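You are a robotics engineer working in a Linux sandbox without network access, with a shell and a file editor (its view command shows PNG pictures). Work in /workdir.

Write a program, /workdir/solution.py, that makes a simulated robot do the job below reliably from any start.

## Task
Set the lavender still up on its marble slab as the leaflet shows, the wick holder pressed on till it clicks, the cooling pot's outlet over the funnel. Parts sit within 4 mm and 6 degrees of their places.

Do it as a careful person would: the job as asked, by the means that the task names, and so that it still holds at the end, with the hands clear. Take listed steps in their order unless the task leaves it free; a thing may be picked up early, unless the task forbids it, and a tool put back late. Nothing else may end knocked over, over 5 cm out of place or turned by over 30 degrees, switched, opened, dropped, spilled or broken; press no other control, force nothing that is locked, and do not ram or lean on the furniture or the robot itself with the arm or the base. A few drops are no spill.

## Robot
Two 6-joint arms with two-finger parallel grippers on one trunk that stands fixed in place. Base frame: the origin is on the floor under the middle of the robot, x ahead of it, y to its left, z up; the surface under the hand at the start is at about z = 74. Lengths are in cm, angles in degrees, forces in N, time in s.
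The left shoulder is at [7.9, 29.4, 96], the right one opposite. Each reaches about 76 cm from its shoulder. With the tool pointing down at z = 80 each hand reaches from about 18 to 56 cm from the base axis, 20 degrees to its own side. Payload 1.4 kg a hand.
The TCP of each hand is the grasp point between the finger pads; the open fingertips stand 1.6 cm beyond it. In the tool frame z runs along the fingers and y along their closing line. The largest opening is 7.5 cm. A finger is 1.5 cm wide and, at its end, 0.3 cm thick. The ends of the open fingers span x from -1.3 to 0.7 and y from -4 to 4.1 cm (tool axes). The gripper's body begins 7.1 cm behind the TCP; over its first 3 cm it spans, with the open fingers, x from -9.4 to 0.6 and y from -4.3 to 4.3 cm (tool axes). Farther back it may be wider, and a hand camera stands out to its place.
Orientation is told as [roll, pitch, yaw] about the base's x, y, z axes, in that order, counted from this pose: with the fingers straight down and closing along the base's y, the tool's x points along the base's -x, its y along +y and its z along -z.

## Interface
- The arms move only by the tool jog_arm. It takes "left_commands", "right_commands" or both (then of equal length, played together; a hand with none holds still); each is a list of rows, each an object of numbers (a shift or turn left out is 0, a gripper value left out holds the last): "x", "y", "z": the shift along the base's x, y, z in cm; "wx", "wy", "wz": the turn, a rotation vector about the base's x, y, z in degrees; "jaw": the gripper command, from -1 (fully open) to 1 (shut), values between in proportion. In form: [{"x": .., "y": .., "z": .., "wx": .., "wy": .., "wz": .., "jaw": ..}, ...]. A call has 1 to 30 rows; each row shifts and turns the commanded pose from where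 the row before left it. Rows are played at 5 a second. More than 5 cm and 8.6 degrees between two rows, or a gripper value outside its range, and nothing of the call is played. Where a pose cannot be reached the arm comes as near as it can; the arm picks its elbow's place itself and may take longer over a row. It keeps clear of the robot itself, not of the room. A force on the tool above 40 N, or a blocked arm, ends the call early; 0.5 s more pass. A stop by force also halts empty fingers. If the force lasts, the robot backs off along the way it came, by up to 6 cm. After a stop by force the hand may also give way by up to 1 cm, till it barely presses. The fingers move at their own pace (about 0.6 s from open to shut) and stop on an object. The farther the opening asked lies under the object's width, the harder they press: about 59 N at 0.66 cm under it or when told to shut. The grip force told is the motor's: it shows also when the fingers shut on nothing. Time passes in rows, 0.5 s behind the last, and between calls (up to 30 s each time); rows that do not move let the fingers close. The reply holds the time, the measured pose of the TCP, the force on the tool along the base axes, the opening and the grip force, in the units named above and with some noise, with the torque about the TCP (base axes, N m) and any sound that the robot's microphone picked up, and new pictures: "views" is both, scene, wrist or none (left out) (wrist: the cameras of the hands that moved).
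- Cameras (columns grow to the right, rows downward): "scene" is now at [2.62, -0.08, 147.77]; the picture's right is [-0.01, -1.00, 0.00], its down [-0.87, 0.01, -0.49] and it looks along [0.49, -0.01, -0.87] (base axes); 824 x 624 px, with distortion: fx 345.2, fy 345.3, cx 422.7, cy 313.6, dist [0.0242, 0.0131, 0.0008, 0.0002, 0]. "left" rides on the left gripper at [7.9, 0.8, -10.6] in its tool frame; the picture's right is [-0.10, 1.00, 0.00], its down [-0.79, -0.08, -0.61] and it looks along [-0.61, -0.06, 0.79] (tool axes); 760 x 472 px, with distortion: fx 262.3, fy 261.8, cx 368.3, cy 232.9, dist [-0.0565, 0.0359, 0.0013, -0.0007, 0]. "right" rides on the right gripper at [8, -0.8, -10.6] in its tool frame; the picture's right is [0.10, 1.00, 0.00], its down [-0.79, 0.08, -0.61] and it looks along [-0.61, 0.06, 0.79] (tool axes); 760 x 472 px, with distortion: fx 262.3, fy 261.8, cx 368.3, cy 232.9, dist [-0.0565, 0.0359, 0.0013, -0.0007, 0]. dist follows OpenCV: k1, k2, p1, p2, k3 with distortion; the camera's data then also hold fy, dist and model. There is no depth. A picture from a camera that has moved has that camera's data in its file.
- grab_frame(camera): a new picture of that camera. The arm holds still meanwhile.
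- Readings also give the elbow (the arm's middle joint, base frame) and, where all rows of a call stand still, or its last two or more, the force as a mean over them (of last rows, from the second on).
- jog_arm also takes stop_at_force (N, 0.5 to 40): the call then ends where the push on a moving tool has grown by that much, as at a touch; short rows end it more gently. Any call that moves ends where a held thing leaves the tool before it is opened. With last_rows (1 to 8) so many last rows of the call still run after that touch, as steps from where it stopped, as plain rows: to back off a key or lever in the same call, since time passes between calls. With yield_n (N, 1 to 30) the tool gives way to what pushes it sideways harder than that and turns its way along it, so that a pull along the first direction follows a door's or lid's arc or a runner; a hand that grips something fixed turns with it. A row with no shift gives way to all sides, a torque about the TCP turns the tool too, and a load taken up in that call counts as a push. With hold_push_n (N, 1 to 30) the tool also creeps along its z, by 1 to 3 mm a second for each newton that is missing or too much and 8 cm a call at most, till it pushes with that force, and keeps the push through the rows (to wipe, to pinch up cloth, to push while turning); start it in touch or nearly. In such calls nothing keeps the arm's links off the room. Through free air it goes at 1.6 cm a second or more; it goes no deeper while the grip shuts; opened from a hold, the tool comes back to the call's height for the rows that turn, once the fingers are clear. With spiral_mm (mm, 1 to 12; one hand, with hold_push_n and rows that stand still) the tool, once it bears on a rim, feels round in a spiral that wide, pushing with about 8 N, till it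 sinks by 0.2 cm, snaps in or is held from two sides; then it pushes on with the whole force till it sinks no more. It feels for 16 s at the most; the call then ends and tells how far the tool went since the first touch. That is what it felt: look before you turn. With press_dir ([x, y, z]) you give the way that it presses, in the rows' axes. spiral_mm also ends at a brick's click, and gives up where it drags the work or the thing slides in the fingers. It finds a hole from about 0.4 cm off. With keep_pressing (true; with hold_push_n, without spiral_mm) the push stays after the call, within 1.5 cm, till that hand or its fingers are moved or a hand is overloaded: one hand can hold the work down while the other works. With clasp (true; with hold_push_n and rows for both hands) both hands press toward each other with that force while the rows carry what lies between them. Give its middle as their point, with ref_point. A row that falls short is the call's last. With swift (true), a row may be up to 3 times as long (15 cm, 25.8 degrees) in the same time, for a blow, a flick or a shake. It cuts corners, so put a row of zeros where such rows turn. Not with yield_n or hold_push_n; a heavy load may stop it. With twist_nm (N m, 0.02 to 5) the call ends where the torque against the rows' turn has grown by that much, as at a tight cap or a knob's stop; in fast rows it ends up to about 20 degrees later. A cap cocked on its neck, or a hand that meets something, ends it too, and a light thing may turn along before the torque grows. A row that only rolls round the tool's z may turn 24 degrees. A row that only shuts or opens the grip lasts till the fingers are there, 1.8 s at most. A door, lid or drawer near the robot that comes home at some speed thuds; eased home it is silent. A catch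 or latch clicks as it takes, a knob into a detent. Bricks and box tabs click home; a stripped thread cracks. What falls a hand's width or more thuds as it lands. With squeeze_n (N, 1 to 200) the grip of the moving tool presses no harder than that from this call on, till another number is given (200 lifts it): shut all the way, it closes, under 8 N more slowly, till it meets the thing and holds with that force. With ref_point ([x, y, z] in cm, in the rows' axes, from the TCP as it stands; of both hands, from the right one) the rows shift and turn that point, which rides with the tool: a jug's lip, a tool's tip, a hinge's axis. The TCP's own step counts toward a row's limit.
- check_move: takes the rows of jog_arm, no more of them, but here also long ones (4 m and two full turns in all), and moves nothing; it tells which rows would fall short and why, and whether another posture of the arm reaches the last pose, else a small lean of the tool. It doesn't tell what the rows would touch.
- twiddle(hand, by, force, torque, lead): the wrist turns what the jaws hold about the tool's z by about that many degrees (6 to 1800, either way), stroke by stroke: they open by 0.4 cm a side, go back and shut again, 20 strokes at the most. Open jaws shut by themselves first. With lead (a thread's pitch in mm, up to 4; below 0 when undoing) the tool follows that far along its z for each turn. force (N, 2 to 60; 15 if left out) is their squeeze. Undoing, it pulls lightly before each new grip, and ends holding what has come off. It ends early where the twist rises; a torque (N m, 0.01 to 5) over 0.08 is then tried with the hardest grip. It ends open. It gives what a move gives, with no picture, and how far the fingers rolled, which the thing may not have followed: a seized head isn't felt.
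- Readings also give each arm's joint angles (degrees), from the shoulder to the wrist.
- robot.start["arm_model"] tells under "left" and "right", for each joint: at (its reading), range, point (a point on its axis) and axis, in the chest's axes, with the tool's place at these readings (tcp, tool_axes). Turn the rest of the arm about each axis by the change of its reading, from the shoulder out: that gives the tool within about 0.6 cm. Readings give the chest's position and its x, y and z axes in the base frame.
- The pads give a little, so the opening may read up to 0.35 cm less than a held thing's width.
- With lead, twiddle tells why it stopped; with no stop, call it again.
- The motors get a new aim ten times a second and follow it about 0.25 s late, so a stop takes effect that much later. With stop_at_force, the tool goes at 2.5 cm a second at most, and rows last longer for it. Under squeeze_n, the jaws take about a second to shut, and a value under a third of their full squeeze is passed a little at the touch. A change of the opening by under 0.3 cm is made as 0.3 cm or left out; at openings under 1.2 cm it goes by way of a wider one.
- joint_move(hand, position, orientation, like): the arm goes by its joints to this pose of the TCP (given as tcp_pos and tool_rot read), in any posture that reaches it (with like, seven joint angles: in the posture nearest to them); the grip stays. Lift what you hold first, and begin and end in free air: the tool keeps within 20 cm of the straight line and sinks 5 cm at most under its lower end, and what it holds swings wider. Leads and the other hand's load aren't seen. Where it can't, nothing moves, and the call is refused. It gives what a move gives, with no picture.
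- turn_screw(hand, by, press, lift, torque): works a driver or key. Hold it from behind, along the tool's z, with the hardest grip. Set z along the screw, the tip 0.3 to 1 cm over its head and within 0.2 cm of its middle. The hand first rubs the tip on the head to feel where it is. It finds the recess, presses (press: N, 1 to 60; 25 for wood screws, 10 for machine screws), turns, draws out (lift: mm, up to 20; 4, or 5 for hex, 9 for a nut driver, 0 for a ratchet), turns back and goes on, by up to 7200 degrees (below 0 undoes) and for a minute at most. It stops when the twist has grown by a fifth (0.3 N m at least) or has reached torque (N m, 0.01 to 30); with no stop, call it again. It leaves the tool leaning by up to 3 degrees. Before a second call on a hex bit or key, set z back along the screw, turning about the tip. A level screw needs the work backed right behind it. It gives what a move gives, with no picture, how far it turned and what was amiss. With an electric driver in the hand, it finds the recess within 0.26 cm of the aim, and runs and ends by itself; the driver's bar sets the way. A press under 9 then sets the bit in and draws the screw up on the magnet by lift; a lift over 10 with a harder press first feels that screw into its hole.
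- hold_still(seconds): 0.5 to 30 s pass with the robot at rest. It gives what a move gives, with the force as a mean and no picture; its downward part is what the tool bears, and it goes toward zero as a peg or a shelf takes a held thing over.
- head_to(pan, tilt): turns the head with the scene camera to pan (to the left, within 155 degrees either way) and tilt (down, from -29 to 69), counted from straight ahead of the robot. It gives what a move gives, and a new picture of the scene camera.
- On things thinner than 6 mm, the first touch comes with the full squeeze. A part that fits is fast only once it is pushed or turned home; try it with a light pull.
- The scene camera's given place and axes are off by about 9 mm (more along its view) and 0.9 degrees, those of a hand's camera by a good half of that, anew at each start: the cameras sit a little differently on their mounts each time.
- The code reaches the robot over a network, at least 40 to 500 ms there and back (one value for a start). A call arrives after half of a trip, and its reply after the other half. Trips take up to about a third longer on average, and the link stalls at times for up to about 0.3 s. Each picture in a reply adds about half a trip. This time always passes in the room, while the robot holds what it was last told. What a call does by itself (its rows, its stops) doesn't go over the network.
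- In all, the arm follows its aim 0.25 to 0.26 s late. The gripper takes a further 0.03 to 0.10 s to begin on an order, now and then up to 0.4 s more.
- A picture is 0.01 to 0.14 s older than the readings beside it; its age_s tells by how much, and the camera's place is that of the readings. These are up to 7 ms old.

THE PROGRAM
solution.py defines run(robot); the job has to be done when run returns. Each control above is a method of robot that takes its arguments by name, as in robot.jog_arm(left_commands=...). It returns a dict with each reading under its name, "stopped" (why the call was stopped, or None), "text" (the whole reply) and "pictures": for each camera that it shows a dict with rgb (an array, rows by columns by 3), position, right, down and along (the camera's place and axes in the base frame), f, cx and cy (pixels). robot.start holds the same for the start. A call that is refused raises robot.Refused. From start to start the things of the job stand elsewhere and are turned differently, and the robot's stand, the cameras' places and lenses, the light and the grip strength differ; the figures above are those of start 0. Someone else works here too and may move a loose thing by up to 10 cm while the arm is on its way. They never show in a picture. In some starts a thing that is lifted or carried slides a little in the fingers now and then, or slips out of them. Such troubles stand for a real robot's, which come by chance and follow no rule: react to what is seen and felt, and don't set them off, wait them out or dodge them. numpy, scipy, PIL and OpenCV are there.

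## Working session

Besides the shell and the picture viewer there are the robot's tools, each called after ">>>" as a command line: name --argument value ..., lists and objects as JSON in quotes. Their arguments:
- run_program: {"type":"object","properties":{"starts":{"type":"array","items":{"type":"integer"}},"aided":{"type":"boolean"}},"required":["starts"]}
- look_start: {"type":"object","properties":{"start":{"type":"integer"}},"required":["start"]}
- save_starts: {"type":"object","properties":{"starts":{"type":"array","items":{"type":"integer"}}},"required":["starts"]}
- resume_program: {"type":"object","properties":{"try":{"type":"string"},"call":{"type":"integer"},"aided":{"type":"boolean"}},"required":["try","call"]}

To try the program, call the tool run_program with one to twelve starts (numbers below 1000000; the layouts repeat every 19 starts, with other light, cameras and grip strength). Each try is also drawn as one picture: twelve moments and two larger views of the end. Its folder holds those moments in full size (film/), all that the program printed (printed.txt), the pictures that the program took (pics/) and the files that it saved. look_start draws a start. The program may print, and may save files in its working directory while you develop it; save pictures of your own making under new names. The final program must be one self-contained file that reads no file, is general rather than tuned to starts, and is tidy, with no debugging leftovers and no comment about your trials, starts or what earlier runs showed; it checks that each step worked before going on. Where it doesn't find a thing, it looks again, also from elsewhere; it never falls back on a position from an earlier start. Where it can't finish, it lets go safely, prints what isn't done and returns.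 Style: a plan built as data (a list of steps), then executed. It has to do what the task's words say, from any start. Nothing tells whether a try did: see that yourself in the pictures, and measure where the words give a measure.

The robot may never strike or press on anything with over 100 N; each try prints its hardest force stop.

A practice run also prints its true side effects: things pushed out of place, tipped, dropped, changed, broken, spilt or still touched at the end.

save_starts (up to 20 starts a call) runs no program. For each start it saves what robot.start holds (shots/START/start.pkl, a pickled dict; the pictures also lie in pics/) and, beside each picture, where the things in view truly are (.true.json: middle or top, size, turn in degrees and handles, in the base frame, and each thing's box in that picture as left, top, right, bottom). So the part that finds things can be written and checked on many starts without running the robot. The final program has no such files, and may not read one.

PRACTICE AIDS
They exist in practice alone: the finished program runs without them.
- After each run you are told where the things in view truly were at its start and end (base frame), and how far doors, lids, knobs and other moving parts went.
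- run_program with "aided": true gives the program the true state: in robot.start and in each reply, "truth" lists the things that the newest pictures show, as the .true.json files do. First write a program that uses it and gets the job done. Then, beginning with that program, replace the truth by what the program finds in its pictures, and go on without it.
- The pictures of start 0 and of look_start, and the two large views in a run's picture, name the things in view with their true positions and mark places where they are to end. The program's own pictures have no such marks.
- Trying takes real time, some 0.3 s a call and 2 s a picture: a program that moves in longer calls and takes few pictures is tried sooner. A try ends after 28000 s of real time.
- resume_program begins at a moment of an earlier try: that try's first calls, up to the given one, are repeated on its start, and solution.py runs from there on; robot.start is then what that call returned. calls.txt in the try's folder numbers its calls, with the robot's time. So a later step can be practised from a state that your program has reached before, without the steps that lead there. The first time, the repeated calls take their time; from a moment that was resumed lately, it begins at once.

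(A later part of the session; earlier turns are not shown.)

```bash
cd /workdir/dev; sed -n '/"thermometer"/,/lies/p' src/30_kit.py; sed -n '/^class Grip/,/^class Part/p' src/30_kit.py src/72_grips.py | head -80; cat src/72_grips.py
```

```text
    "thermometer": Part("white", [
        Lathe("steel", [(0, 0), (0.16, 0), (0.27, 0.2), (0.27, 1.2, 0), (1.49, 1.2), (1.48, 2.3), (0, 2.3)]),
        ring("white", 0, 1.4, 2.29, 2.31, clarity=0),
    ], [Grip(3.05, tips, squeeze=22, meagre=meagre) for meagre, tips in enumerate((0.7, 1.45, 1.45, 1.6))],
        weight=0.25, lies=(42, 90)),
    Step("thermometer", "pipe", (0, 0, 8.33), 1.15),
]
PIPE_AT_REST = Step("pipe", "pipe rest", (0, 0, 0.6), 1.2)
PIPE_TURNS = (0, 20, -40, 40, -60, 60, -90, 90, 120, -120)
class Grip:
    """A grip across an upright band: its width, and how far down the fingertips reach.

    A pinch on a wall lies `beside` the part's axis by the wall's radius. The more `meagre` a grip is,
    the less of the band it catches with the pads' ends; it serves where no other can be reached.
    The fingers lean against the band's axis within the range of `pitches`, pass it by their `bite`
    at most, and open by some `play` more than the width. A band that is not upright has an
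    `origin`: x and z in the part's frame, and the tilt of its axis.
    """
    width: float
    tips: float
    beside: float = 0.0
    squeeze: float = 60.0
    pitches: tuple = (-30, 75)
    meagre: int = 0
    bite: float = 2.0
    play: float = 2.0
    origin: tuple = (0, 0, 0)

    @property
    def opening(self):
        return min(self.width + self.play, WIDEST)

    @cached_property
    def tools(self):
        """Tool poses in the part's frame, a row for each pitch and a column for each azimuth."""
        axes = aim(*np.meshgrid(AZIMUTHS, PITCHES[PITCHES == PITCHES.clip(*self.pitches)]))
        pad = PAD + (0, 0, 0.35 * self.meagre)
        height = self.tips + np.maximum((axes[..., 2, :] @ (pad - FINGERTIP).T).max(-1), 1.7 - pad[2])
        inward = unit(axes[..., 2] * LEVEL)
        excess = np.maximum((inward[..., None, :] @ axes @ (FINGERTIP - pad).T).max(-1) - self.bite, 0)
        band = pose((self.origin[0], 0, self.origin[1]), about((0, 1, 0), self.origin[2]))
        return band @ pose(height[..., None] * UP - excess * inward + axes @ ((0, self.beside, 0) - pad), axes)

    def anyhow(self):
        """The forms of this grip that serve for a part that does not stand."""
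        if self.beside:
            return [replace(self, pitches=(-50, 50))]
        around = replace(self, pitches=(-180, 180), play=1.4)
        return [around] * (not self.meagre) + [replace(around, meagre=1, bite=0.45)]


def wall_grips(width, tips, radius):
    return [Grip(width, tips, side * radius, pitches=(-30, 50)) for side in (1, -1)]


KIT = {
    "slab": Part("white", [
        Block("white", (-15.49, -6.78, 0), (15.49, 6.78, 1.33), crease=0.6),
        ring("brass", 2.42, 3.58, 1.33, 2, x=-9.3, crease=0.6, clarity=2),
        ring("brass", 3.0, 3.21, 1.33, 2, x=4.21, crease=0.6, clarity=2),
        ring("brass", 2.32, 2.5, 1.33, 2, x=11.44, crease=0.6, clarity=2),
    ], period=360),
    "burner": Part("brass", [
        Lathe("brass", [(0, 0), (2.03, 0), (2.2, 0.18), (2.2, 2.07, 1), (1.76, 2.4), (0.6, 2.4, 0.5),
                        (0.6, 3.08), (0.48, 3.2, 0.4), (0, 3.2)]),
    ], [Grip(4.4, 1.0), Grip(4.4, 1.3, meagre=1)], weight=0.7),
    "wick holder": Part("grey", [
        Lathe("steel", [(0, 0), (1.05, 0), (1.05, 1.3), (0, 1.3)]),
        ring("grey", 0, 1.05, 1.28, 1.3, clarity=0),
        Lathe("white", [(0, 1.3), (0.33, 1.3, 0.3), (0.33, 1.9), (0, 1.9)]),
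    ], [Grip(2.1, 0.2), Grip(2.1, 0.55, meagre=1)], weight=0.1),
    "trivet": Part("black", [
        *(ring("black", 3.85, 4.25, low, low + 0.97, crease=0.15) for low in (0, 4.83)),
        *(Block("black", (3.88, -0.68, 0.97), (4.17, 0.68, 4.83), standing((0, 0, 0), yaw), crease=0)
          for yaw in (45, 135, 225, 315)),
    ], wall_grips(0.5, 4.1, 4.03), weight=1.5, period=90),
    "boiler": Part("copper", [
        Lathe("copper", [(0, 0), (3.6, 0), (3.6, 0.72, 0), (4.45, 0.72, 0), (4.94, 1.98), (4.94, 3.13),
                         (4.21, 4.59), (2.9, 5.58, 1), (2.9, 7.4), (2.65, 7.4, 1), (2.56, 7.1),
                         (2.56, 0.7, 0), (0, 0.7)]),
    ], [Grip(5.85, 5.8)], weight=2.3, lies=(115,)),
    "column": Part("copper", [
        Lathe("copper", [(1.87, 0, 0), (2.31, 0), (2.31, 1.2, 0), (2.88, 1.2), (2.88, 5.72), (2.64, 5.72, 1),
                         (2.56, 5.4), (2.56, 1.45, 0), (1.87, 1.45, 0), (1.87, 0, 0)]),
    ], [Grip(5.8, 3.4)], weight=0.7),
    "sieve": Part("purple", [
        Lathe("steel", [(0, 0), (2.4, 0), (2.4, 2.8), (0.3, 2.8, 0), (0.3, 4.6, 0), (0.65, 4.6), (0.65, 6), (0, 6)]),
        ring("purple", 0.4, 2.1, 2.8, 2.9, clarity=0),
    ], [Grip(1.3, 4.4)], weight=0.4),


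# ---------------------------------------------------------------------------- grips and seats

# Costs of a transfer, and the saving for which a neighbour is moved first.
EASY, BEARABLE, WORTH_CLEARING = 3.2, 8.0, 2.5
# The corners of the middle of the table, where parts may be put down.
MIDDLE = np.array([(33, -35), (58, 35)])
# How far the empty pipe rest is slid when it is in the way.
SLIDE = 9.0


@dataclass
class Transfer:
    """One way to take a part to a seat: the hand, its grip, and the tool's pose in the part's frame."""
    cost: float
    step: Step
    hand: str = ""
    grip: Grip = None
    tool: np.ndarray = None

    @property
    def axial(self):
        """Whether the hand comes and goes along its fingers, as for a fallen part, rather than straight down and up."""
        return self.grip not in KIT[self.step.part].grips

    @property
    def rise(self):
        """How far the hand draws back from the part to be clear of it."""
        part = KIT[self.step.part]
        return max(min(part.radius + 1, 7) if self.axial else part.height - self.grip.tips + 2.2, 4.5)

    @property
    def lifts(self):
        """The heights above the seat at which the arm has to have room."""
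        return 0, 1.5, max(self.step.approach, self.rise)


def seat(scene, step):
    """The pose that a part has when it sits in its seat."""
    if not step.onto:
        return standing(step.seat, step.turn) @ KIT[step.part].resting(*step.lie)
    at = apply(scene.frame(step.onto), np.array(step.seat))[0]
    if step.also:
        span = (apply(scene.frame(step.also), KIT[step.also].height * UP)[0] - at) * LEVEL
        return standing(at + (span - unit(span) * KIT[step.part].feet[1, 0]) / 2, heading(span))
    base = scene.frame("pipe rest" if step.onto == "pipe rest" else "slab")
    return standing(at, heading(base[:3, 0]) + step.turn)


@cache
def strangeness(part, hand, grip):
    """A cost for each tool pose of a grip: if it is meagre, and if its camera would miss the part's tip."""
    cost = np.full(grip.tools.shape[:2], grip.meagre * (grip.meagre + 1.0))
    for index in np.ndindex(cost.shape) if part.tip else ():
        eye, tip = grip.tools[index] @ MOUNTS[hand], np.array([part.tip], float)
        right, down, along = local(eye, tip)[0]
        in_view = abs(right) < 1.2 * along and -0.78 * along < down < 0.33 * along
        cost[index] += 1.5 * (not in_view or part.shapes[0].hides(tip, eye[:3, 3])[0])
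    return cost


def rest_moved(scene, way):
    """The step that slides the pipe rest along a way from where it is."""
    frame = scene.frame("pipe rest")
    x, y, _ = apply(frame, KIT["pipe rest"].mark)[0] + way
    return Step("pipe rest", "", (x, y, TABLE), 0.3, turn=heading(frame[:3, 0]))


def slides(scene):
    """Places to which the empty pipe rest can be slid without meeting anything or nearing an edge of the table."""
    skin = apply(scene.frame("pipe rest"), KIT["pipe rest"].skin)
    bounds = np.vstack([skin[:, :2], MIDDLE])
    for way in about(UP, np.arange(0, 360, 30.0)) @ (SLIDE, 0, 0):
        swept = np.vstack([skin + share * way for share in (0.25, 0.5, 0.75, 1)])
        gap = scene.clearance(swept, "pipe rest").min()
        if gap > 1.5 and abs(swept[:, :2] - swept[:, :2].clip(bounds.min(0), bounds.max(0))).max() < 0.5:
            yield rest_moved(scene, way)


def stopovers(scene, name, random, lying=False):
    """Places where a part can be put down, upright or on its side."""
    if name == "pipe rest":
        stops = []
    elif name == "pipe" and not lying:
        stops = [replace(PIPE_AT_REST, turn=turn) for turn in PIPE_TURNS if "pipe rest" in scene.things]
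    else:
        stops = [Step(name, "", (*random.uniform(*MIDDLE), TABLE), 0.3, turn=turn, lie=lie)
                 for turn in random.uniform(0, 360, 200) for lie in (KIT[name].lying if lying else [()])]
    for stop in stops:
        if scene.clearance(apply(seat(scene, stop), KIT[name].skin), name, stop.onto).min() > 2.5:
            yield stop


class Choice:
    """Weighs the ways to move one part among other things. A place is a step; None is where the part is now."""

    def __init__(self, scene, name, others):
        self.scene, self.name, self.part, self.others = scene, name, KIT[name], others
        self.costs = cache(self.costs)

    def pose_at(self, place):
        return seat(self.scene, place) if place else self.scene.frame(self.name)

    def holds(self, place):
        return product(SIDES, self.part.fallen_grips if is_fallen(self.pose_at(place)) else self.part.grips)

    def costs(self, place, hand, grip, taking):
        """How awkward each tool pose of a grip is for taking the part from a place, or for putting it there.

        A part that has to be pressed home is best held from above.
        """
        way, frame = Transfer(np.inf, place or Step(self.name, "", (), 0), hand, grip), self.pose_at(place)
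        room, tools = Room(self.scene, hand, self.others + [(self.part, frame)], grip.opening), frame @ grip.tools
        if taking:
            return room.awkwardness(tools, (0, 1.5, way.rise), 0.3, way.axial) + strangeness(self.part, hand, grip)
        cost = room.awkwardness(tools, way.lifts, axial=way.axial) + place.clicks * 6 * ramp(180 - lean(tools), 36, 56)
        turns = range(0, len(AZIMUTHS), max(self.part.period // 5, 1))
        return np.min([np.roll(cost, turn, axis=1) for turn in turns], axis=0)

    @property
    def effort(self):
        """How awkward it is at best to take the part."""
        return min(self.costs(None, hand, grip, True).min() for hand, grip in self.holds(None))

    def easiest(self, start, goal):
        ways = []
        for hand, grip in self.holds(start):
            cost = self.costs(start, hand, grip, True)
            if np.isfinite(cost).any():
                cost = cost + self.costs(goal, hand, grip, False)
            ways.append(Transfer(cost.min(), goal, hand, grip, grip.tools.reshape(-1, 4, 4)[cost.argmin()]))
        return min(ways, key=lambda way: way.cost)


def next_transfer(scene, step, random):
    """The least awkward way to a part's seat where that is easy, else to the best stopover, else None.

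    A fallen part that can't well be stood up is first laid down in a handier way.
    """
    choice = Choice(scene, step.part, scene.placed(step.part))
    best = choice.easiest(None, step)
    lowest, upright = best.cost, list(islice(stopovers(scene, step.part, random), 10))
    lying = islice(stopovers(scene, step.part, random, lying=True), 40 * is_fallen(scene.frame(step.part)))
    for stop in chain(upright, lying):
        if lowest < (BEARABLE if stop.lie else EASY):
            break
        leg, toll = choice.easiest(None, stop), 2.0 if stop.lie else 0.7
        if leg.cost + toll < lowest:
            onward = min(choice.easiest(stop, goal).cost for goal in [step] + upright * bool(stop.lie))
            if max(leg.cost, onward) + toll < lowest:
                best, lowest = leg, max(leg.cost, onward) + toll
    return best if np.isfinite(lowest) else None


def clearing(scene, name, movable, random):
    """The transfer of one of the movable things that makes a part much easier to take, else None."""
    spot = apply(scene.frame(name), KIT[name].middle)
    near = sorted(movable, key=lambda other: KIT[other].distance(local(scene.frame(other), spot))[0])[:3]

    def effort(*gone, moved=()):
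        others = scene.placed(name, *gone) + [(KIT[stop.part], seat(scene, stop)) for stop in moved]
        return Choice(scene, name, others).effort

    enough = effort() - WORTH_CLEARING
    if effort(*near) < enough:
        for other in [other for other in near if effort(other) < enough] or near:
            choice = Choice(scene, other, scene.placed(other))
            stops = slides(scene) if other == "pipe rest" else stopovers(scene, other, random)
            ways = [choice.easiest(None, stop) for stop in islice(stops, 12)]
            ways = [(effort(*near, moved=[way.step]), way) for way in ways if way.cost < BEARABLE]
            if ways := [(left + way.cost / 3, way) for left, way in ways if left < enough]:
                return min(ways, key=first)[1]
    return None


def lookouts(scene, spot, distance):
    """Hands and tool poses from which to look at a spot, the handiest first, with the ways to their cameras."""
    axes = aim(*np.meshgrid(np.arange(0, 360, 30.0), (0.0, 20.0, 40.0))).reshape(-1, 3, 3)
    ways, things = [], scene.placed()
    for hand, (farther, toll) in product(SIDES, ((0, 0), (6, 2), (14, 4))):
        tools = pose(spot - (distance + farther) * axes[..., 2], axes)
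        for cost, tool in zip(Room(scene, hand, things, WIDEST).awkwardness(tools, (0,)), tools):
            eye = (tool @ MOUNTS[hand])[:3, 3]
            if np.isfinite(cost):
                hidden = any(part.hides(local(frame, spot[None]), local(frame, eye))[0] for part, frame in things)
                ways.append((cost + toll + 8 * hidden, hand, tool, unit(eye - spot)))
    return [way[1:] for way in sorted(ways, key=first)]


class Landing:
    """The way of a held part down into a seat, at the yaw that suits the arm best as the part now hangs."""

    def __init__(self, arm, transfer):
        self.arm, self.scene, self.transfer, self.step = arm, arm.scene, transfer, transfer.step
        self.name, self.part = self.step.part, KIT[self.step.part]
        turns = standing((0, 0, 0), np.arange(0, 360.0, self.part.period or 5))
        tools = seat(self.scene, self.step) @ turns @ np.linalg.inv(self.scene.frames[self.name])
        room = Room(self.scene, arm.hand, self.scene.placed(self.name), transfer.grip.opening)
        costs = room.awkwardness(tools, transfer.lifts, 0.3, transfer.axial)
        self.cost, self.turn = costs.min(), turns[costs.argmin()]
        self.aside = self.short = np.zeros(3)

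    @property
    def goal(self):
        goal = seat(self.scene, self.step) @ self.turn
        if self.step.plumb:
            off = (apply(self.scene.frame("slab"), np.array(self.step.plumb))[0] - goal[:3, 3]) * LEVEL
            goal = pose(unit(off) * min(norm(off), 0.1)) @ goal
        return pose(self.aside - self.short) @ goal

    @property
    def height(self):
        """How far the part's highest foot is above its seat."""
        return (apply(self.scene.frame(self.name), self.part.feet) - apply(self.goal, self.part.feet))[:, 2].max()

    @property
    def foot(self):
        """The middle of the part's feet in the tool frame."""
        return apply(self.scene.frames[self.name], self.part.feet).mean(0)

    def tool(self, lift):
        return raised(self.goal, lift) @ np.linalg.inv(self.scene.frames[self.name])

    def trim(self, tool, upright, tolerance, tries):
        levers = np.array([3, 3, 3 if self.part.period else 0.5]) + np.ptp(self.part.feet[:, 0]) / 3
        self.arm.trim(tool, self.foot, np.r_[1, 1, upright, levers], tolerance, tries)

    def poise(self, aside):
        """Holds the part just over the rim, so that the shoulder alone, the steadiest joint, takes it in.

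        Till it is in, it aims a little short, because the soft wrist lets a part that meets something slide outward.
        """
        arm = self.arm
        slopes = arm.linkage.jacobian(arm.joints, apply(arm.tool, self.foot)[0])[:3]
        yielding = slopes @ (slopes[2] / STIFFNESS)
        self.aside, self.short = aside, 0.06 * unit(yielding) * LEVEL
        entering = arm.posture(self.tool(self.step.depth - 0.2))
        entering[1] += 0.5 / slopes[2, 1]
        self.trim(self.scene.tool(arm.hand, entering), 0.45, 0.11, 4)

    def sink(self):
        """Lowers the part, past the rim in short steps that can't force it, till it is home or stuck."""
        stuck = 0
        for _ in range(12):
            height = self.height
            if height < 0.2 or stuck == 2 or (stuck and self.step.snug and height < self.step.entered):
                break
            if height < max(self.step.depth - 0.55, 0.62):
                self.short = np.zeros(3)
                self.arm.glide(self.tool(max(height - 2.2, 0)), stride=0.5)
            else:
                self.trim(self.tool(height - 0.5 - 0.2 * stuck * (not self.step.snug)), 1, 0, 1)
            stuck = stuck + 1 if self.height > height - (0.25 if self.step.snug else 0.12) else 0
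```

```bash
cd /workdir/dev; cat src/20_arm.py; cat sv.py; ls /workdir/runs/048_start105/pics | head -60
```

```text
# ---------------------------------------------------------------------------------- arm model

SIDES = {"left": 1, "right": -1}
JOINT_LOW = np.array([-143, -83, 25, -84, 8, -113])
JOINT_HIGH = np.array([168, 113, 165, 84, 172, 113])
STRAIGHT_AHEAD = np.array([0, 0, 90, 0, 90, 0])
POINTING_DOWN = np.diag([-1.0, 1.0, -1.0])
# Each link that weighs on the joints: its number, its middle in the straight-ahead posture, and its newtons.
LINK_WEIGHTS = ((1, (2, 0, 13), 14), (2, (14, 0, 30), 10), (3, (32, 0, 35), 4.5), (4, (34, 0, 32), 4),
                (5, (42, 0, 31.5), 7))
WIDEST = 7.5
PAD = np.array([-0.2, 0, 0.9])
FINGERTIP = np.array([(0.7, 0, 1.85), (-0.55, 0, 1.85)])
MOUNTS = {"left": pose((7.95, 0.78, -10.59), rotation((-0.4964, -0.5471, 1.6018))),
          "right": pose((7.97, -0.76, -10.58), rotation((-0.5333, -0.4837, 1.4157)))}
# One finger's outline as its camera sees it: x, y outward from the pad, z in the tool frame.
FINGER = np.array([(-4.8, 0.02, -4.2), (-1.6, 0, 0.47), (-0.52, 0, 1.58), (0.48, 0, 1.56),
                   (0.57, 0.21, 1.49), (0.6, 0.68, -1.24), (0.58, 1.89, -4.07)])


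def aim(azimuth, pitch):
    """Tool axes with a level closing line, leaning by pitch from straight down toward azimuth."""
    return about(UP, azimuth) @ about((0, -1, 0), pitch) @ POINTING_DOWN


def drawn_back(tools, distance, axial):
    """Tool poses drawn back along the fingers, or else straight up."""
    return tools @ pose(-np.multiply.outer(distance, UP)) if axial else raised(tools, distance)


def finger_spheres():
    rows = []
    for z in (1.65, 1.05, 0.3, -0.5, -1.4, -2.4, -3.5, -4.7, -6.0):
        radius = np.interp(z, (-6.0, -4.1, -1.3, 1.5), (1.5, 1.05, 0.42, 0.17))
        front, back = 0.7 - radius, np.interp(z, (-6.5, 0.4, 1.6), (-8.3, -1.5, -0.4)) + radius
        count = int((front - back) / max(0.6, 1.5 * radius)) + 2
        rows += [(x, radius, z, radius) for x in np.linspace(front, back, count)]
    return np.array(rows)


class Linkage:
    """The nominal kinematics of one arm, and spheres that fill its links."""

    def __init__(self, hand):
        self.side = side = SIDES[hand]
        self.base = np.array([6, 30 * side, 96.0])
        self.pivots = self.base + [(0, 0, 0), (2, 0, 0), (2, 0, 26.4), (26.5, 0, 32.4), *[(33.9, 0, 32.4)] * 2]
        self.axes = np.array([(0, 0, -side), (0, 1, 0), (0, 1, 0), (0, 1, 0), (0, 0, side), (-side, 0, 0)], float)
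        self.tip = pose(self.base + (50.53, 0, 28), np.array([[0, 0, 1], [0, 1, 0], [-1, 0, 0.0]]))
        self.limbs = [(1, [(2, 0, z, 5) for z in (8, 14, 20)] + [(2, 0, 26.4, 6.5)]),
                      (2, [(x, 0, 32.4, 4.2) for x in (4, 9, 14, 18, 22, 26.5)]),
                      (3, [(33.9, 0, 39.4, 4.7), (30, 0, 36, 3)]),
                      (4, [(33.9, 0, 32.4, 4.0)])]
        camera = apply(MOUNTS[hand], np.array(list(product((-0.5, 0.5), (-0.5, 0.5), (-1.55, -0.55)))))
        stalk = np.linspace(camera.mean(0), (-2, 0, -13.5), 8)[1:]
        body = [(x, y, -8.4, 1.9) for x in (-1, -4.4, -7.8) for y in (-2.9, 0, 2.9)]
        self.hand = np.array(body + [(-4.4, 0, -11, 3.4), (-4.4, 0, -13.8, 3.4)]
                             + [(*point, 0.62) for point in np.vstack([camera, stalk])])
        self.finger = finger_spheres()
        self.limb_count = sum(len(rows) for _, rows in self.limbs)

    def frames(self, joints):
        """How each link has moved from the straight-ahead posture."""
        result, frame = [], np.eye(4)
        for pivot, axis, angle in zip(self.pivots, self.axes, np.moveaxis(joints - STRAIGHT_AHEAD, -1, 0)):
            turn = about(axis, angle)
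            frame = frame @ pose(pivot - turn @ pivot, turn)
            result.append(frame)
        return result

    def tool(self, joints):
        return self.frames(joints)[-1] @ self.tip

    def jacobian(self, joints, point):
        """The motion of a point that rides with the tool, for each degree of each joint."""
        frames = np.array(self.frames(joints))
        axes = np.einsum("jab,jb->ja", frames[:, :3, :3], self.axes)
        pivots = apply(frames, self.pivots[:, None])[:, 0]
        return np.radians(np.c_[np.cross(axes, point - pivots), axes].T)

    def weight_moments(self, joints):
        """The torque of the arm's own weight on each joint, in N m."""
        frames = self.frames(joints)
        return sum(-weight / 100 * np.degrees(self.jacobian(joints, apply(frames[k], self.base + at)[0])[2])
                   * (np.arange(6) <= k) for k, at, weight in LINK_WEIGHTS)

    def solve(self, tools):
        """The joint angles for tool poses; NaN where they are out of reach."""
        x, z = tools[..., :3, 0], tools[..., :3, 2]
        wrist = tools[..., :3, 3] - 16.63 * z - 4.4 * x - self.base
        azimuth = heading(wrist)
        axes = about(UP, -azimuth) @ tools[..., :3, :3]
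        swing = np.degrees(np.arcsin(np.clip(axes[..., 1, 2], -1, 1)))
        dip = np.arctan2(-axes[..., 2, 2], axes[..., 0, 2])
        rest = about(UP, -swing) @ about((0, 1, 0), -np.degrees(dip)) @ axes
        roll = np.degrees(np.arctan2(rest[..., 1, 0], -rest[..., 2, 0]))
        out, up = norm(wrist[..., :2]) - 2 - 7.4 * np.cos(dip), wrist[..., 2] + 7.4 * np.sin(dip)
        upper, lower = 26.4, np.hypot(24.5, 6)
        cosine = (out ** 2 + up ** 2 - upper ** 2 - lower ** 2) / (2 * upper * lower)
        bend = np.arccos(np.where(abs(cosine) <= 1, cosine, np.nan))
        shoulder = np.degrees(np.arctan2(out, up) - np.arctan2(lower * np.sin(bend), upper + lower * np.cos(bend)))
        elbow = np.degrees(bend + np.arctan2(6, 24.5))
        return np.stack([-self.side * azimuth, shoulder, elbow, np.degrees(dip) - shoulder - elbow + 90,
                         90 + self.side * swing, -self.side * roll], axis=-1)

    def spheres(self, joints, opening, load=np.zeros((0, 3))):
        """Centres and radii: first the fingers, then a load given in the tool frame, hand, arm."""
        frames = self.frames(joints)
        finger = self.finger + [0, opening / 2, 0, 0]
        riding = np.vstack([finger, finger * [1, -1, 1, 1], np.c_[load, np.zeros(len(load))], self.hand])
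        groups = [(frames[-1] @ self.tip, riding)]
        groups += [(frames[link], np.array(rows) + np.r_[self.base, 0]) for link, rows in self.limbs]
        return (np.concatenate([apply(frame, rows[:, :3]) for frame, rows in groups], axis=-2),
                np.concatenate([rows[:, 3] for _, rows in groups]))


def joint_room(joints):
    """Degrees left to the nearest joint limit; negative where a pose is out of reach."""
    return np.nan_to_num(np.minimum(joints - JOINT_LOW, JOINT_HIGH - joints).min(-1), nan=-1)


LINKAGES = {hand: Linkage(hand) for hand in SIDES}


from lg import *
def draw(e,names=None,crop=None,k=1.0):
    p=pic(e); v=View(p); F=e[8]; v.eye=F[e[3]]; im=(255*(p['rgb']/255)**.75).astype('uint8'); im=cv2.resize(im,None,fx=k,fy=k,interpolation=cv2.INTER_CUBIC)
    if e[3]!='head': h=e[3].split()[0]; v.mask_fingers(F[h],pickle.loads(e[5]).openings[h])
    for n in F:
        if n in KIT and (names is None or n in names):
            o=Outline(v,KIT[n],F[n],[(KIT[m],F[m]) for m in F if m in KIT and m!=n])
            if len(o.rows):
                for q in o.drawn(F[n])[0]: cv2.circle(im,tuple(int(x) for x in ((q+.5)*k-.5)*16),12,(0,255,0),-1,cv2.LINE_AA,4)
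    if crop: im=im[int(crop[1]*k):int(crop[3]*k),int(crop[0]*k):int(crop[2]*k)]
    im=np.ascontiguousarray(im[::-1,::-1] if e[3]!='head' else im); cv2.putText(im,f'{e[1]} {e[2]}',(5,18),0,.55,(255,255,0),1); return im
if __name__=='__main__':
    ims=[]; C={}
    for a in sys.argv[1:]:
        run,ns=a.split(':'); E=load(run)
        for n in ns.split(','):
            for e in E:
                if e[0]=='see' and e[1]==int(n.rstrip('wn')): ims.append(cv2.resize(draw(e,() if 'n' in n else None),(560,420),interpolation=cv2.INTER_AREA) if 'w' in n or e[3]=='head' else draw(e,() if 'n' in n else None,crop=(168,40,568,340),k=1.4))
    save('../pics/a.png',ims,3 if len(ims)>4 else 2)
000_left.json
000_left.png
000_right.json
000_right.png
000_scene.json
000_scene.png
006_scene.json
006_scene.png
009_left.json
009_left.png
011_left.json
011_left.png
014_left.json
014_left.png
017_left.json
017_left.png
022_right.json
022_right.png
025_right.json
025_right.png
028_right.json
028_right.png
031_right.json
031_right.png
035_right.json
035_right.png
036_right.json
036_right.png
040_right.json
040_right.png
042_right.json
042_right.png
043_right.json
043_right.png
047_right.json
047_right.png
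050_right.json
050_right.png
053_right.json
053_right.png
054_right.json
054_right.png
059_right.json
059_right.png
068_right.json
068_right.png
072_right.json
072_right.png
073_right.json
073_right.png
079_right.json
079_right.png
084_right.json
084_right.png
089_right.json
089_right.png
094_right.json
094_right.png
099_right.json
099_right.png
```

```bash
cd /workdir/dev; export OMP_NUM_THREADS=1 OPENBLAS_NUM_THREADS=1; python sv.py 048_start105:49w,53w,62w,84w
```

```text
(no output)
```

View /workdir/pics/a.png

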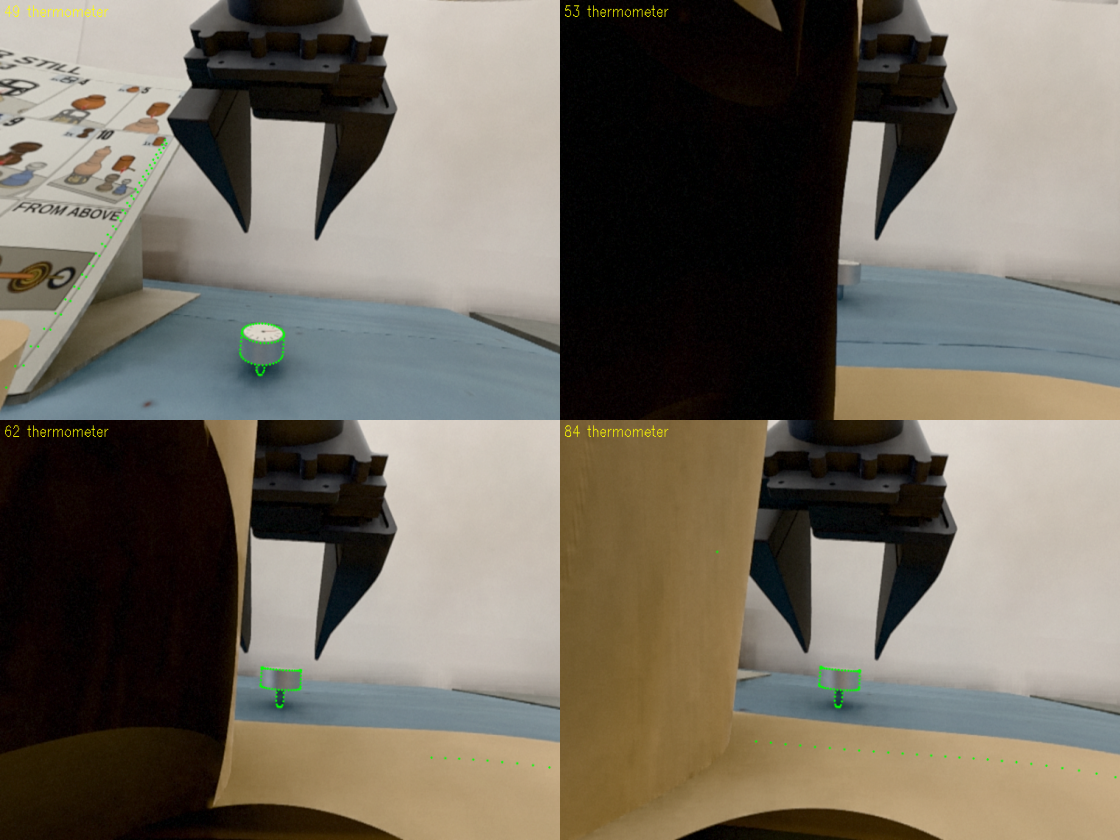

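View /workdir/runs/048_start105/film.png

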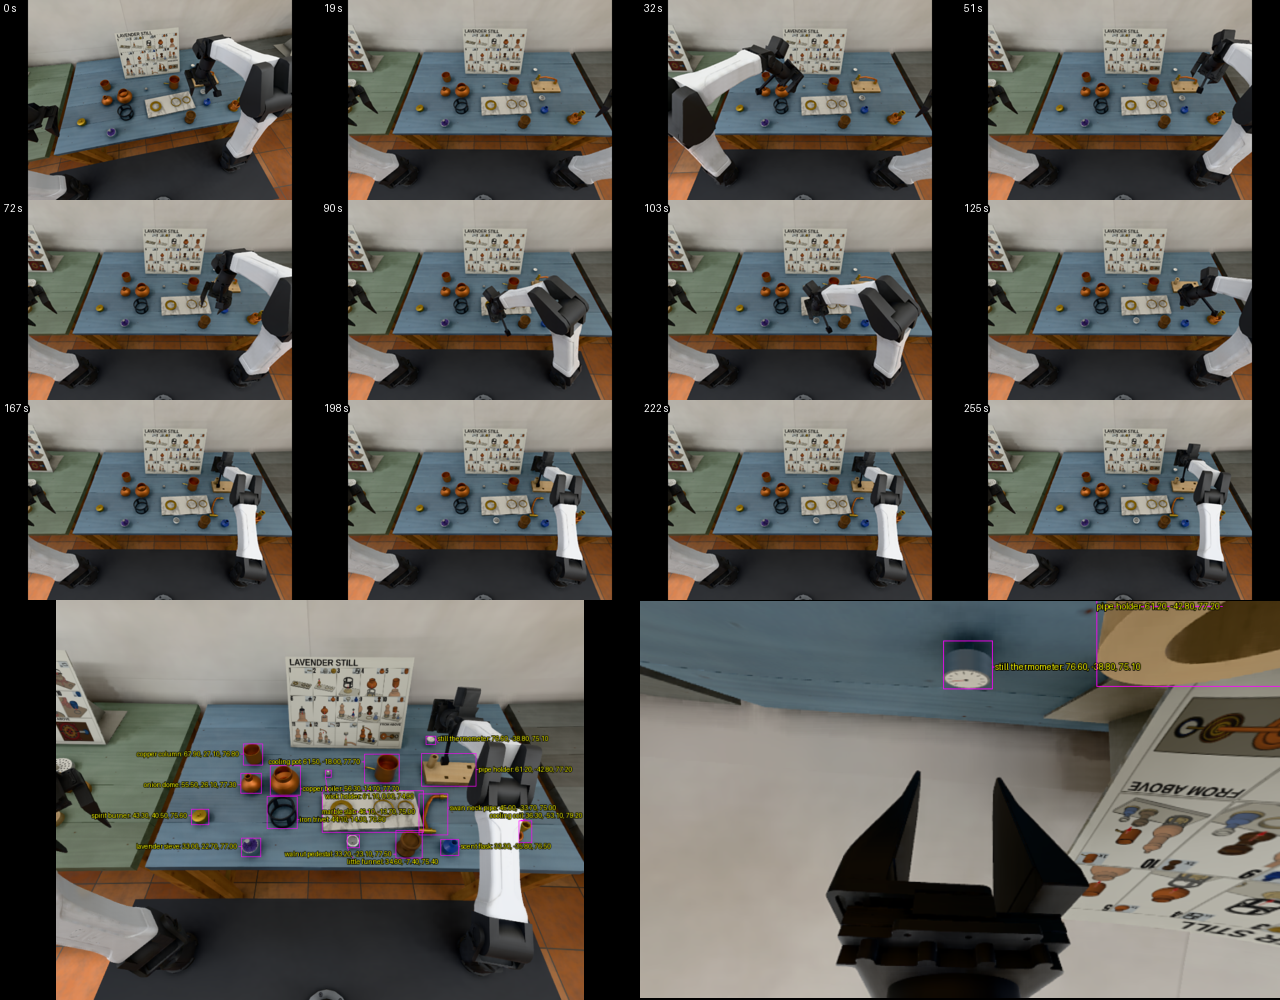

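```bash
cd /workdir/dev; export OMP_NUM_THREADS=1 OPENBLAS_NUM_THREADS=1; cat logger.py; cat src/55_scene.py; cat exp12.py
```

```text
"""dev wrapper: runs still.run and logs"""
import sys,os,time,pickle,copy,traceback,cv2,numpy as np
import still as S
from lay import NAMES
CAP=480
def run(robot,main=None,hook=None):
    t0=time.time(); fs=[open('log00.pkl','wb')]; st={'truth':{}, 'n':0,'step':'','pic':None}
    def put(*e):
        if fs[-1].tell()>30e6: fs.append(open(f'log{len(fs):02}.pkl','wb'))
        pickle.dump(e,fs[-1]); fs[-1].flush()
    def truth(r):
        T={NAMES[t['name']]:t for t in r.get('truth',None) or [] if t['name'] in NAMES}; st['truth']=T; return T
    class Spy:
        Refused=robot.Refused; start=robot.start
        def __getattr__(s,name):
            def call(**k):
                if st['n']>CAP: raise RuntimeError('call cap')
                r=hook(robot,name,k,stack(),st) if hook else getattr(robot,name)(**k); st['n']+=1; st['time']=r.get('time')
                put('call',st['n'],st['step'],name,k,{a:b for a,b in r.items() if a not in('pictures','truth')},truth(r) if r.get('pictures') else None,time.time()-t0,sys._getframe(1).f_code.co_name,stack()); return r
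            return call
    def stack(): return '/'.join(x.name for x in traceback.extract_stack() if x.filename.endswith('still.py') and x.name not in('run','jog','follow','play'))
    view,see,nt=S.Scene.view,S.Scene.see,S.next_transfer
    def view2(s,camera,picture): st['pic']=picture; return view(s,camera,picture)
    def see2(s,v,camera,main=None,mishap=None):
        before=pickle.dumps(s); fits=see(s,v,camera,main,mishap); doubts={main:mishap} if main else None; p=dict(st['pic']); p['rgb']=cv2.imencode('.png',p['rgb'])[1]
        put('see',st['n'],st['step'],camera,p,before,doubts,{n:(x.quality,x.surprise,x.outline.share) for n,x in fits.items()},{n:s.frame(n) for n in list(s.frames)+list(S.SIDES)},st['truth'],stack()); return fits
    def nt2(scene,step,*a,**k):
        st['step']=step.part; t=nt(scene,step,*a,**k); t and put('plan',st['n'],step.part,t); return t
    S.Scene.view,S.Scene.see,S.next_transfer=view2,see2,nt2
    fo=S.Arm.follow
    def fo2(a,postures,**k):
        q0,l0,lag=a.joints,a.load,a.lag; fo(a,postures,**k); put('follow',st['n'],st['step'],dict(h=a.hand,q0=q0,goal=postures[-1],q=a.joints,cmd=a.command,sense=a.sense,load0=l0,load=a.load,give=a.give(a.joints),lag=lag,stack=stack()))
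    S.Arm.follow=fo2
    def pr(*a): put('print',st['n'],st['step'],' '.join(map(str,a))); print(f'[{st["n"]}]',*a)
    S.print=pr
    try: main(Spy(),st,put) if main else S.run(Spy())
    except Exception: print(traceback.format_exc())
    print('calls',st['n'],'sim',st.get('time'),'real',round(time.time()-t0))


class Scene(Belief):
    """The belief, fed with pictures.

    It also keeps the scores of the yaws that are still `unsure`, the hands and tool poses `tried` for gripping,
    and the x of the table's near `edge`.
    """

    def __init__(self):
        super().__init__()
        self.openings = dict.fromkeys(SIDES, WIDEST)
        self.things, self.unsure, self.tried, self.edge = [], {}, [], 33.0

    @property
    def missing(self):
        return [name for name in KIT if name not in self.things]

    def placed(self, *left_out):
        """The known things with their poses, as obstacles or as what blocks a view."""
        return [(KIT[name], self.frame(name)) for name in self.things if name not in left_out]

    def clearance(self, points, *left_out):
        """How far points are from the other things, and from a strip along the table's near edge."""
        gaps = [part.distance(local(frame, points)) for part, frame in self.placed(*left_out)]
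        return np.min([points[:, 0] - self.edge - 2.5, *gaps], axis=0)

    def arm_spheres(self, hand):
        joints = self.postures[hand][0]
        return LINKAGES[hand].spheres(joints + self.bias(hand, joints), self.openings[hand])

    def view(self, camera, picture):
        """A picture with its camera's likely pose, and with the robot's own body masked."""
        view = View(picture)
        view.eye = self.frame(camera)
        for hand in SIDES:
            if camera == hand + " camera":
                view.mask_fingers(self.frame(hand), self.openings[hand])
            else:
                view.mask_spheres(*self.arm_spheres(hand))
        return view

    def take(self, found, name, camera):
        frame, slopes = self.against(name, camera)
        self.learn(slopes, *found.evidence(frame))

    def see_edge(self, view):
        spots = table_spots(view)
        self.edge = max(spots[abs(spots[:, 1] - y) < 3, 0].min(initial=self.edge) for y in (-30, 0, 30))

    def see_fingers(self, hand, picture):
        camera, view = hand + " camera", View(picture)
        view.eye = self.frame(camera)
        view.tones = np.minimum(view.tones, np.percentile(view.tones[380:470, 300:440], 60) + 0.14)
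        tool, slopes = self.against(hand, camera)
        found = fit(view, Fingers, tool, slopes @ self.covariance @ slopes.T)
        if found and found.quality > 0.4:
            self.take(found, hand, camera)
        return found

    def add(self, name, frame, spread=None):
        """Notes a part that was found standing on the table or, given a spread, in any pose."""
        if spread is None:
            spread = spreads((1.5, 1.5, 0.033), (0.1, 0.1, 4 if KIT[name].period else 0.1))
        self.put(name, frame, spread)
        self.things.append(name)
        if name in FINS:
            self.unsure[name] = 0.0

    def lose(self, name):
        """Forgets a thing that is no longer where it was."""
        self.carriers[name] = None
        self.unsure.pop(name, None)
        self.things = [other for other in self.things if other != name]

    def slip(self, name, sink, shift, swing, tilt, twist):
        """The spread of a held part that may sink, shift, swing about the closing line, tilt, and twist upright."""
        spread, up = spreads(shift, (tilt, swing, tilt)), self.frame(self.carriers[name])[2, :3]
        spread[:3, :3] += sink ** 2 * np.outer(up, up)
        spread[3:, 3:] += np.radians(twist) ** 2 * np.outer(up, up)
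        lever = carried(self.frames[name][:3, 3] - PAD)
        return lever @ spread @ lever.T

    def gripped(self, name, hand, grip):
        """Notes that the fingers have closed on a part, which they may have turned to suit their pads."""
        self.hand_over(name, hand)
        tilt = 2.0 if grip.beside else 0.8
        self.doubt(name, self.slip(name, 0, (0.1, 0.2, 0.1), tilt, tilt, 6 * bool(KIT[name].period)))

    def seated(self, step, goal):
        """Notes that a part was let go in its seat, where it rights itself."""
        self.hand_over(step.part, None)
        if step.lie:
            return self.doubt(step.part, ROUGHLY)
        off = abs(self.frame(step.part) - goal)[:3, 3]
        self.doubt(step.part, spreads(off + (0.1, 0.1, 0.15), (2, 2, 3 * bool(KIT[step.part].period))))
        yaw, play = heading((goal if step.also else self.frame(step.part))[:3, 0]), 0.15 if step.onto else 5
        spread = spreads((play, play, 0.05), (0.5, 0.5, 0.7 if step.also else 10))
        self.tie(step.part, step.onto, standing(goal[:3, 3], yaw), spread)

    def try_fit(self, view, camera, name, doubt=np.zeros((6, 6))):
        """Fits one thing to a view; `doubt` widens the spread of its pose for this fit."""
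        view.eye = self.frame(camera)
        frame, slopes = self.against(name, camera)
        own = slopes[:, self.slots[name]]
        spread = slopes @ self.covariance @ slopes.T + own @ doubt @ own.T
        return fit(view, KIT[name], frame, spread, self.placed(name))

    def presence(self, name, found):
        """How plainly a thing shows where it was fitted, by its edges and its colours."""
        return found.quality + 0.4 * paint_score(found.outline.view, KIT[name], found.frame, 2, self.placed(name)).max()

    def check_yaw(self, view, name):
        """Adds up what the views show of a nearly round part's yaw, and turns it to suit, till that is plain."""
        scores = self.unsure.pop(name) + fin_scores(view, name, self.frame(name), self.placed(name))
        best = scores.argmax()
        if abs(wrapped(2 * best, KIT[name].period)) > 10:
            self.frames[name] = self.frames[name] @ standing((0, 0, 0), 2.0 * best)
            spin = np.r_[0, 0, 0, np.radians(5) * self.frames[name][:3, 2]]
            self.doubt(name, np.outer(spin, spin))
            scores = np.roll(scores, -best)
        if scores.max() < max(scores[9:-8].max(), 0) + 0.7:
            self.unsure[name] = scores

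    def see(self, view, camera, main=None, mishap=None):
        """Fits all things in a view, the plainest first and the `main` one last, and returns their fits.

        A mishap may have upset the main thing within that spread; this is believed only if it fits far better.
        """
        fits = {}
        sizes = {name: KIT[name].radius / norm(apply(self.frame(name), KIT[name].middle)[0] - view.eye[:3, 3])
                 for name in self.things if name != "leaflet" or camera == "head"}
        for name in sorted(sizes, key=lambda name: (name == main, -sizes[name])):
            if sizes[name] * view.focal[0] < 7 and camera != "head":
                continue
            found = self.try_fit(view, camera, name)
            if found and name == main and mishap is not None:
                upset = self.try_fit(view, camera, name, mishap)
                if upset and upset.quality > max(found.quality + (0.08 if KIT[name].period else 0.15), 0.25):
                    self.doubt(name, mishap)
                    found = upset
            if found:
                fits[name] = found
                if found.quality > (0.22 if name == main else 0.3) and found.surprise < 30:
                    self.take(found, name, camera)
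        view.eye = self.frame(camera)
        for name in fits.keys() & self.unsure.keys():
            if fits[name].quality > 0.25:
                self.check_yaw(view, name)
        return fits
"""practice: resumed after the pipe is on; the stack is entered by hand, then the thermometer is gripped several times"""
import os,re,logger,numpy as np, still as S
from still import *
def main(robot,st,put):
    job=Job(robot,PLAN); sc=job.scene
    for a in job.arms.values():
        a.catch_up()
    for h,a in job.arms.items():
        a.set_opening(WIDEST)
    a=job.arms['right']; job.lift(a,9)
    sc.add('slab',standing((46.1,-13.7,TABLE),-87.))
    for s in PLAN[:-1]:
        if s.also: continue
        sc.add(s.part,seat(sc,s),spreads(1.0,1.)); sc.seated(s,seat(sc,s))
    s=PLAN[-2]; sc.add(s.part,seat(sc,s),spreads(1.0,1.)); sc.seated(s,seat(sc,s)); sc.unsure.clear()
    job.done=list(PLAN[:-1]); job.first_view=job.search_from_head(); job.done=list(PLAN[:-1])
    for hand,picture in job.tour():
        sc.see_fingers(hand,picture); job.search(hand+' camera',picture)
    job.first_frames={n:sc.frame(n) for n in sc.things}; S.print('missing',sc.missing,len(job.done))
    so=S.Arm.set_opening
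    def so2(a,opening,**k):
        if opening==0 and job.transfer.step.part=='thermometer':
            a.jog([{'z':0.0}],views='wrist'); put('shot',st['n'],'before',a.reply['pictures'][a.hand],a.tool,sc.frame('thermometer'),job.transfer,a.joints)
            so(a,opening,views='wrist',**k); put('shot',st['n'],'after',a.reply['pictures'][a.hand],a.tool,sc.frame('thermometer'),job.transfer,a.joints)
        else: so(a,opening,**k)
    S.Arm.set_opening=so2
    n=0
    while n<4:
        try:
            job.transfer=job.choose(PLAN[-1]); arm=job.arms[job.transfer.hand]
            if job.transfer.step.part=='pipe rest': job.slide(arm); job.transfer=None; continue
            n+=1; job.take_hold(arm); S.print('gripped',arm.opening); sc.hand_over('thermometer',None)
            arm.set_opening(job.transfer.grip.opening); job.lift(arm,5); sc.tried.clear(); sc.doubt('thermometer',SHOVED); job.transfer=None; job.search_from_head()
        except Trouble as t:
            S.print('trouble',t); n+=0.01
            if not job.transfer: break
            job.recover(); job.losses.clear(); job.search_from_head()
            if 'thermometer' not in sc.things: break
def run(robot):
    logger.CAP=120; logger.run(robot,main=main)
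```

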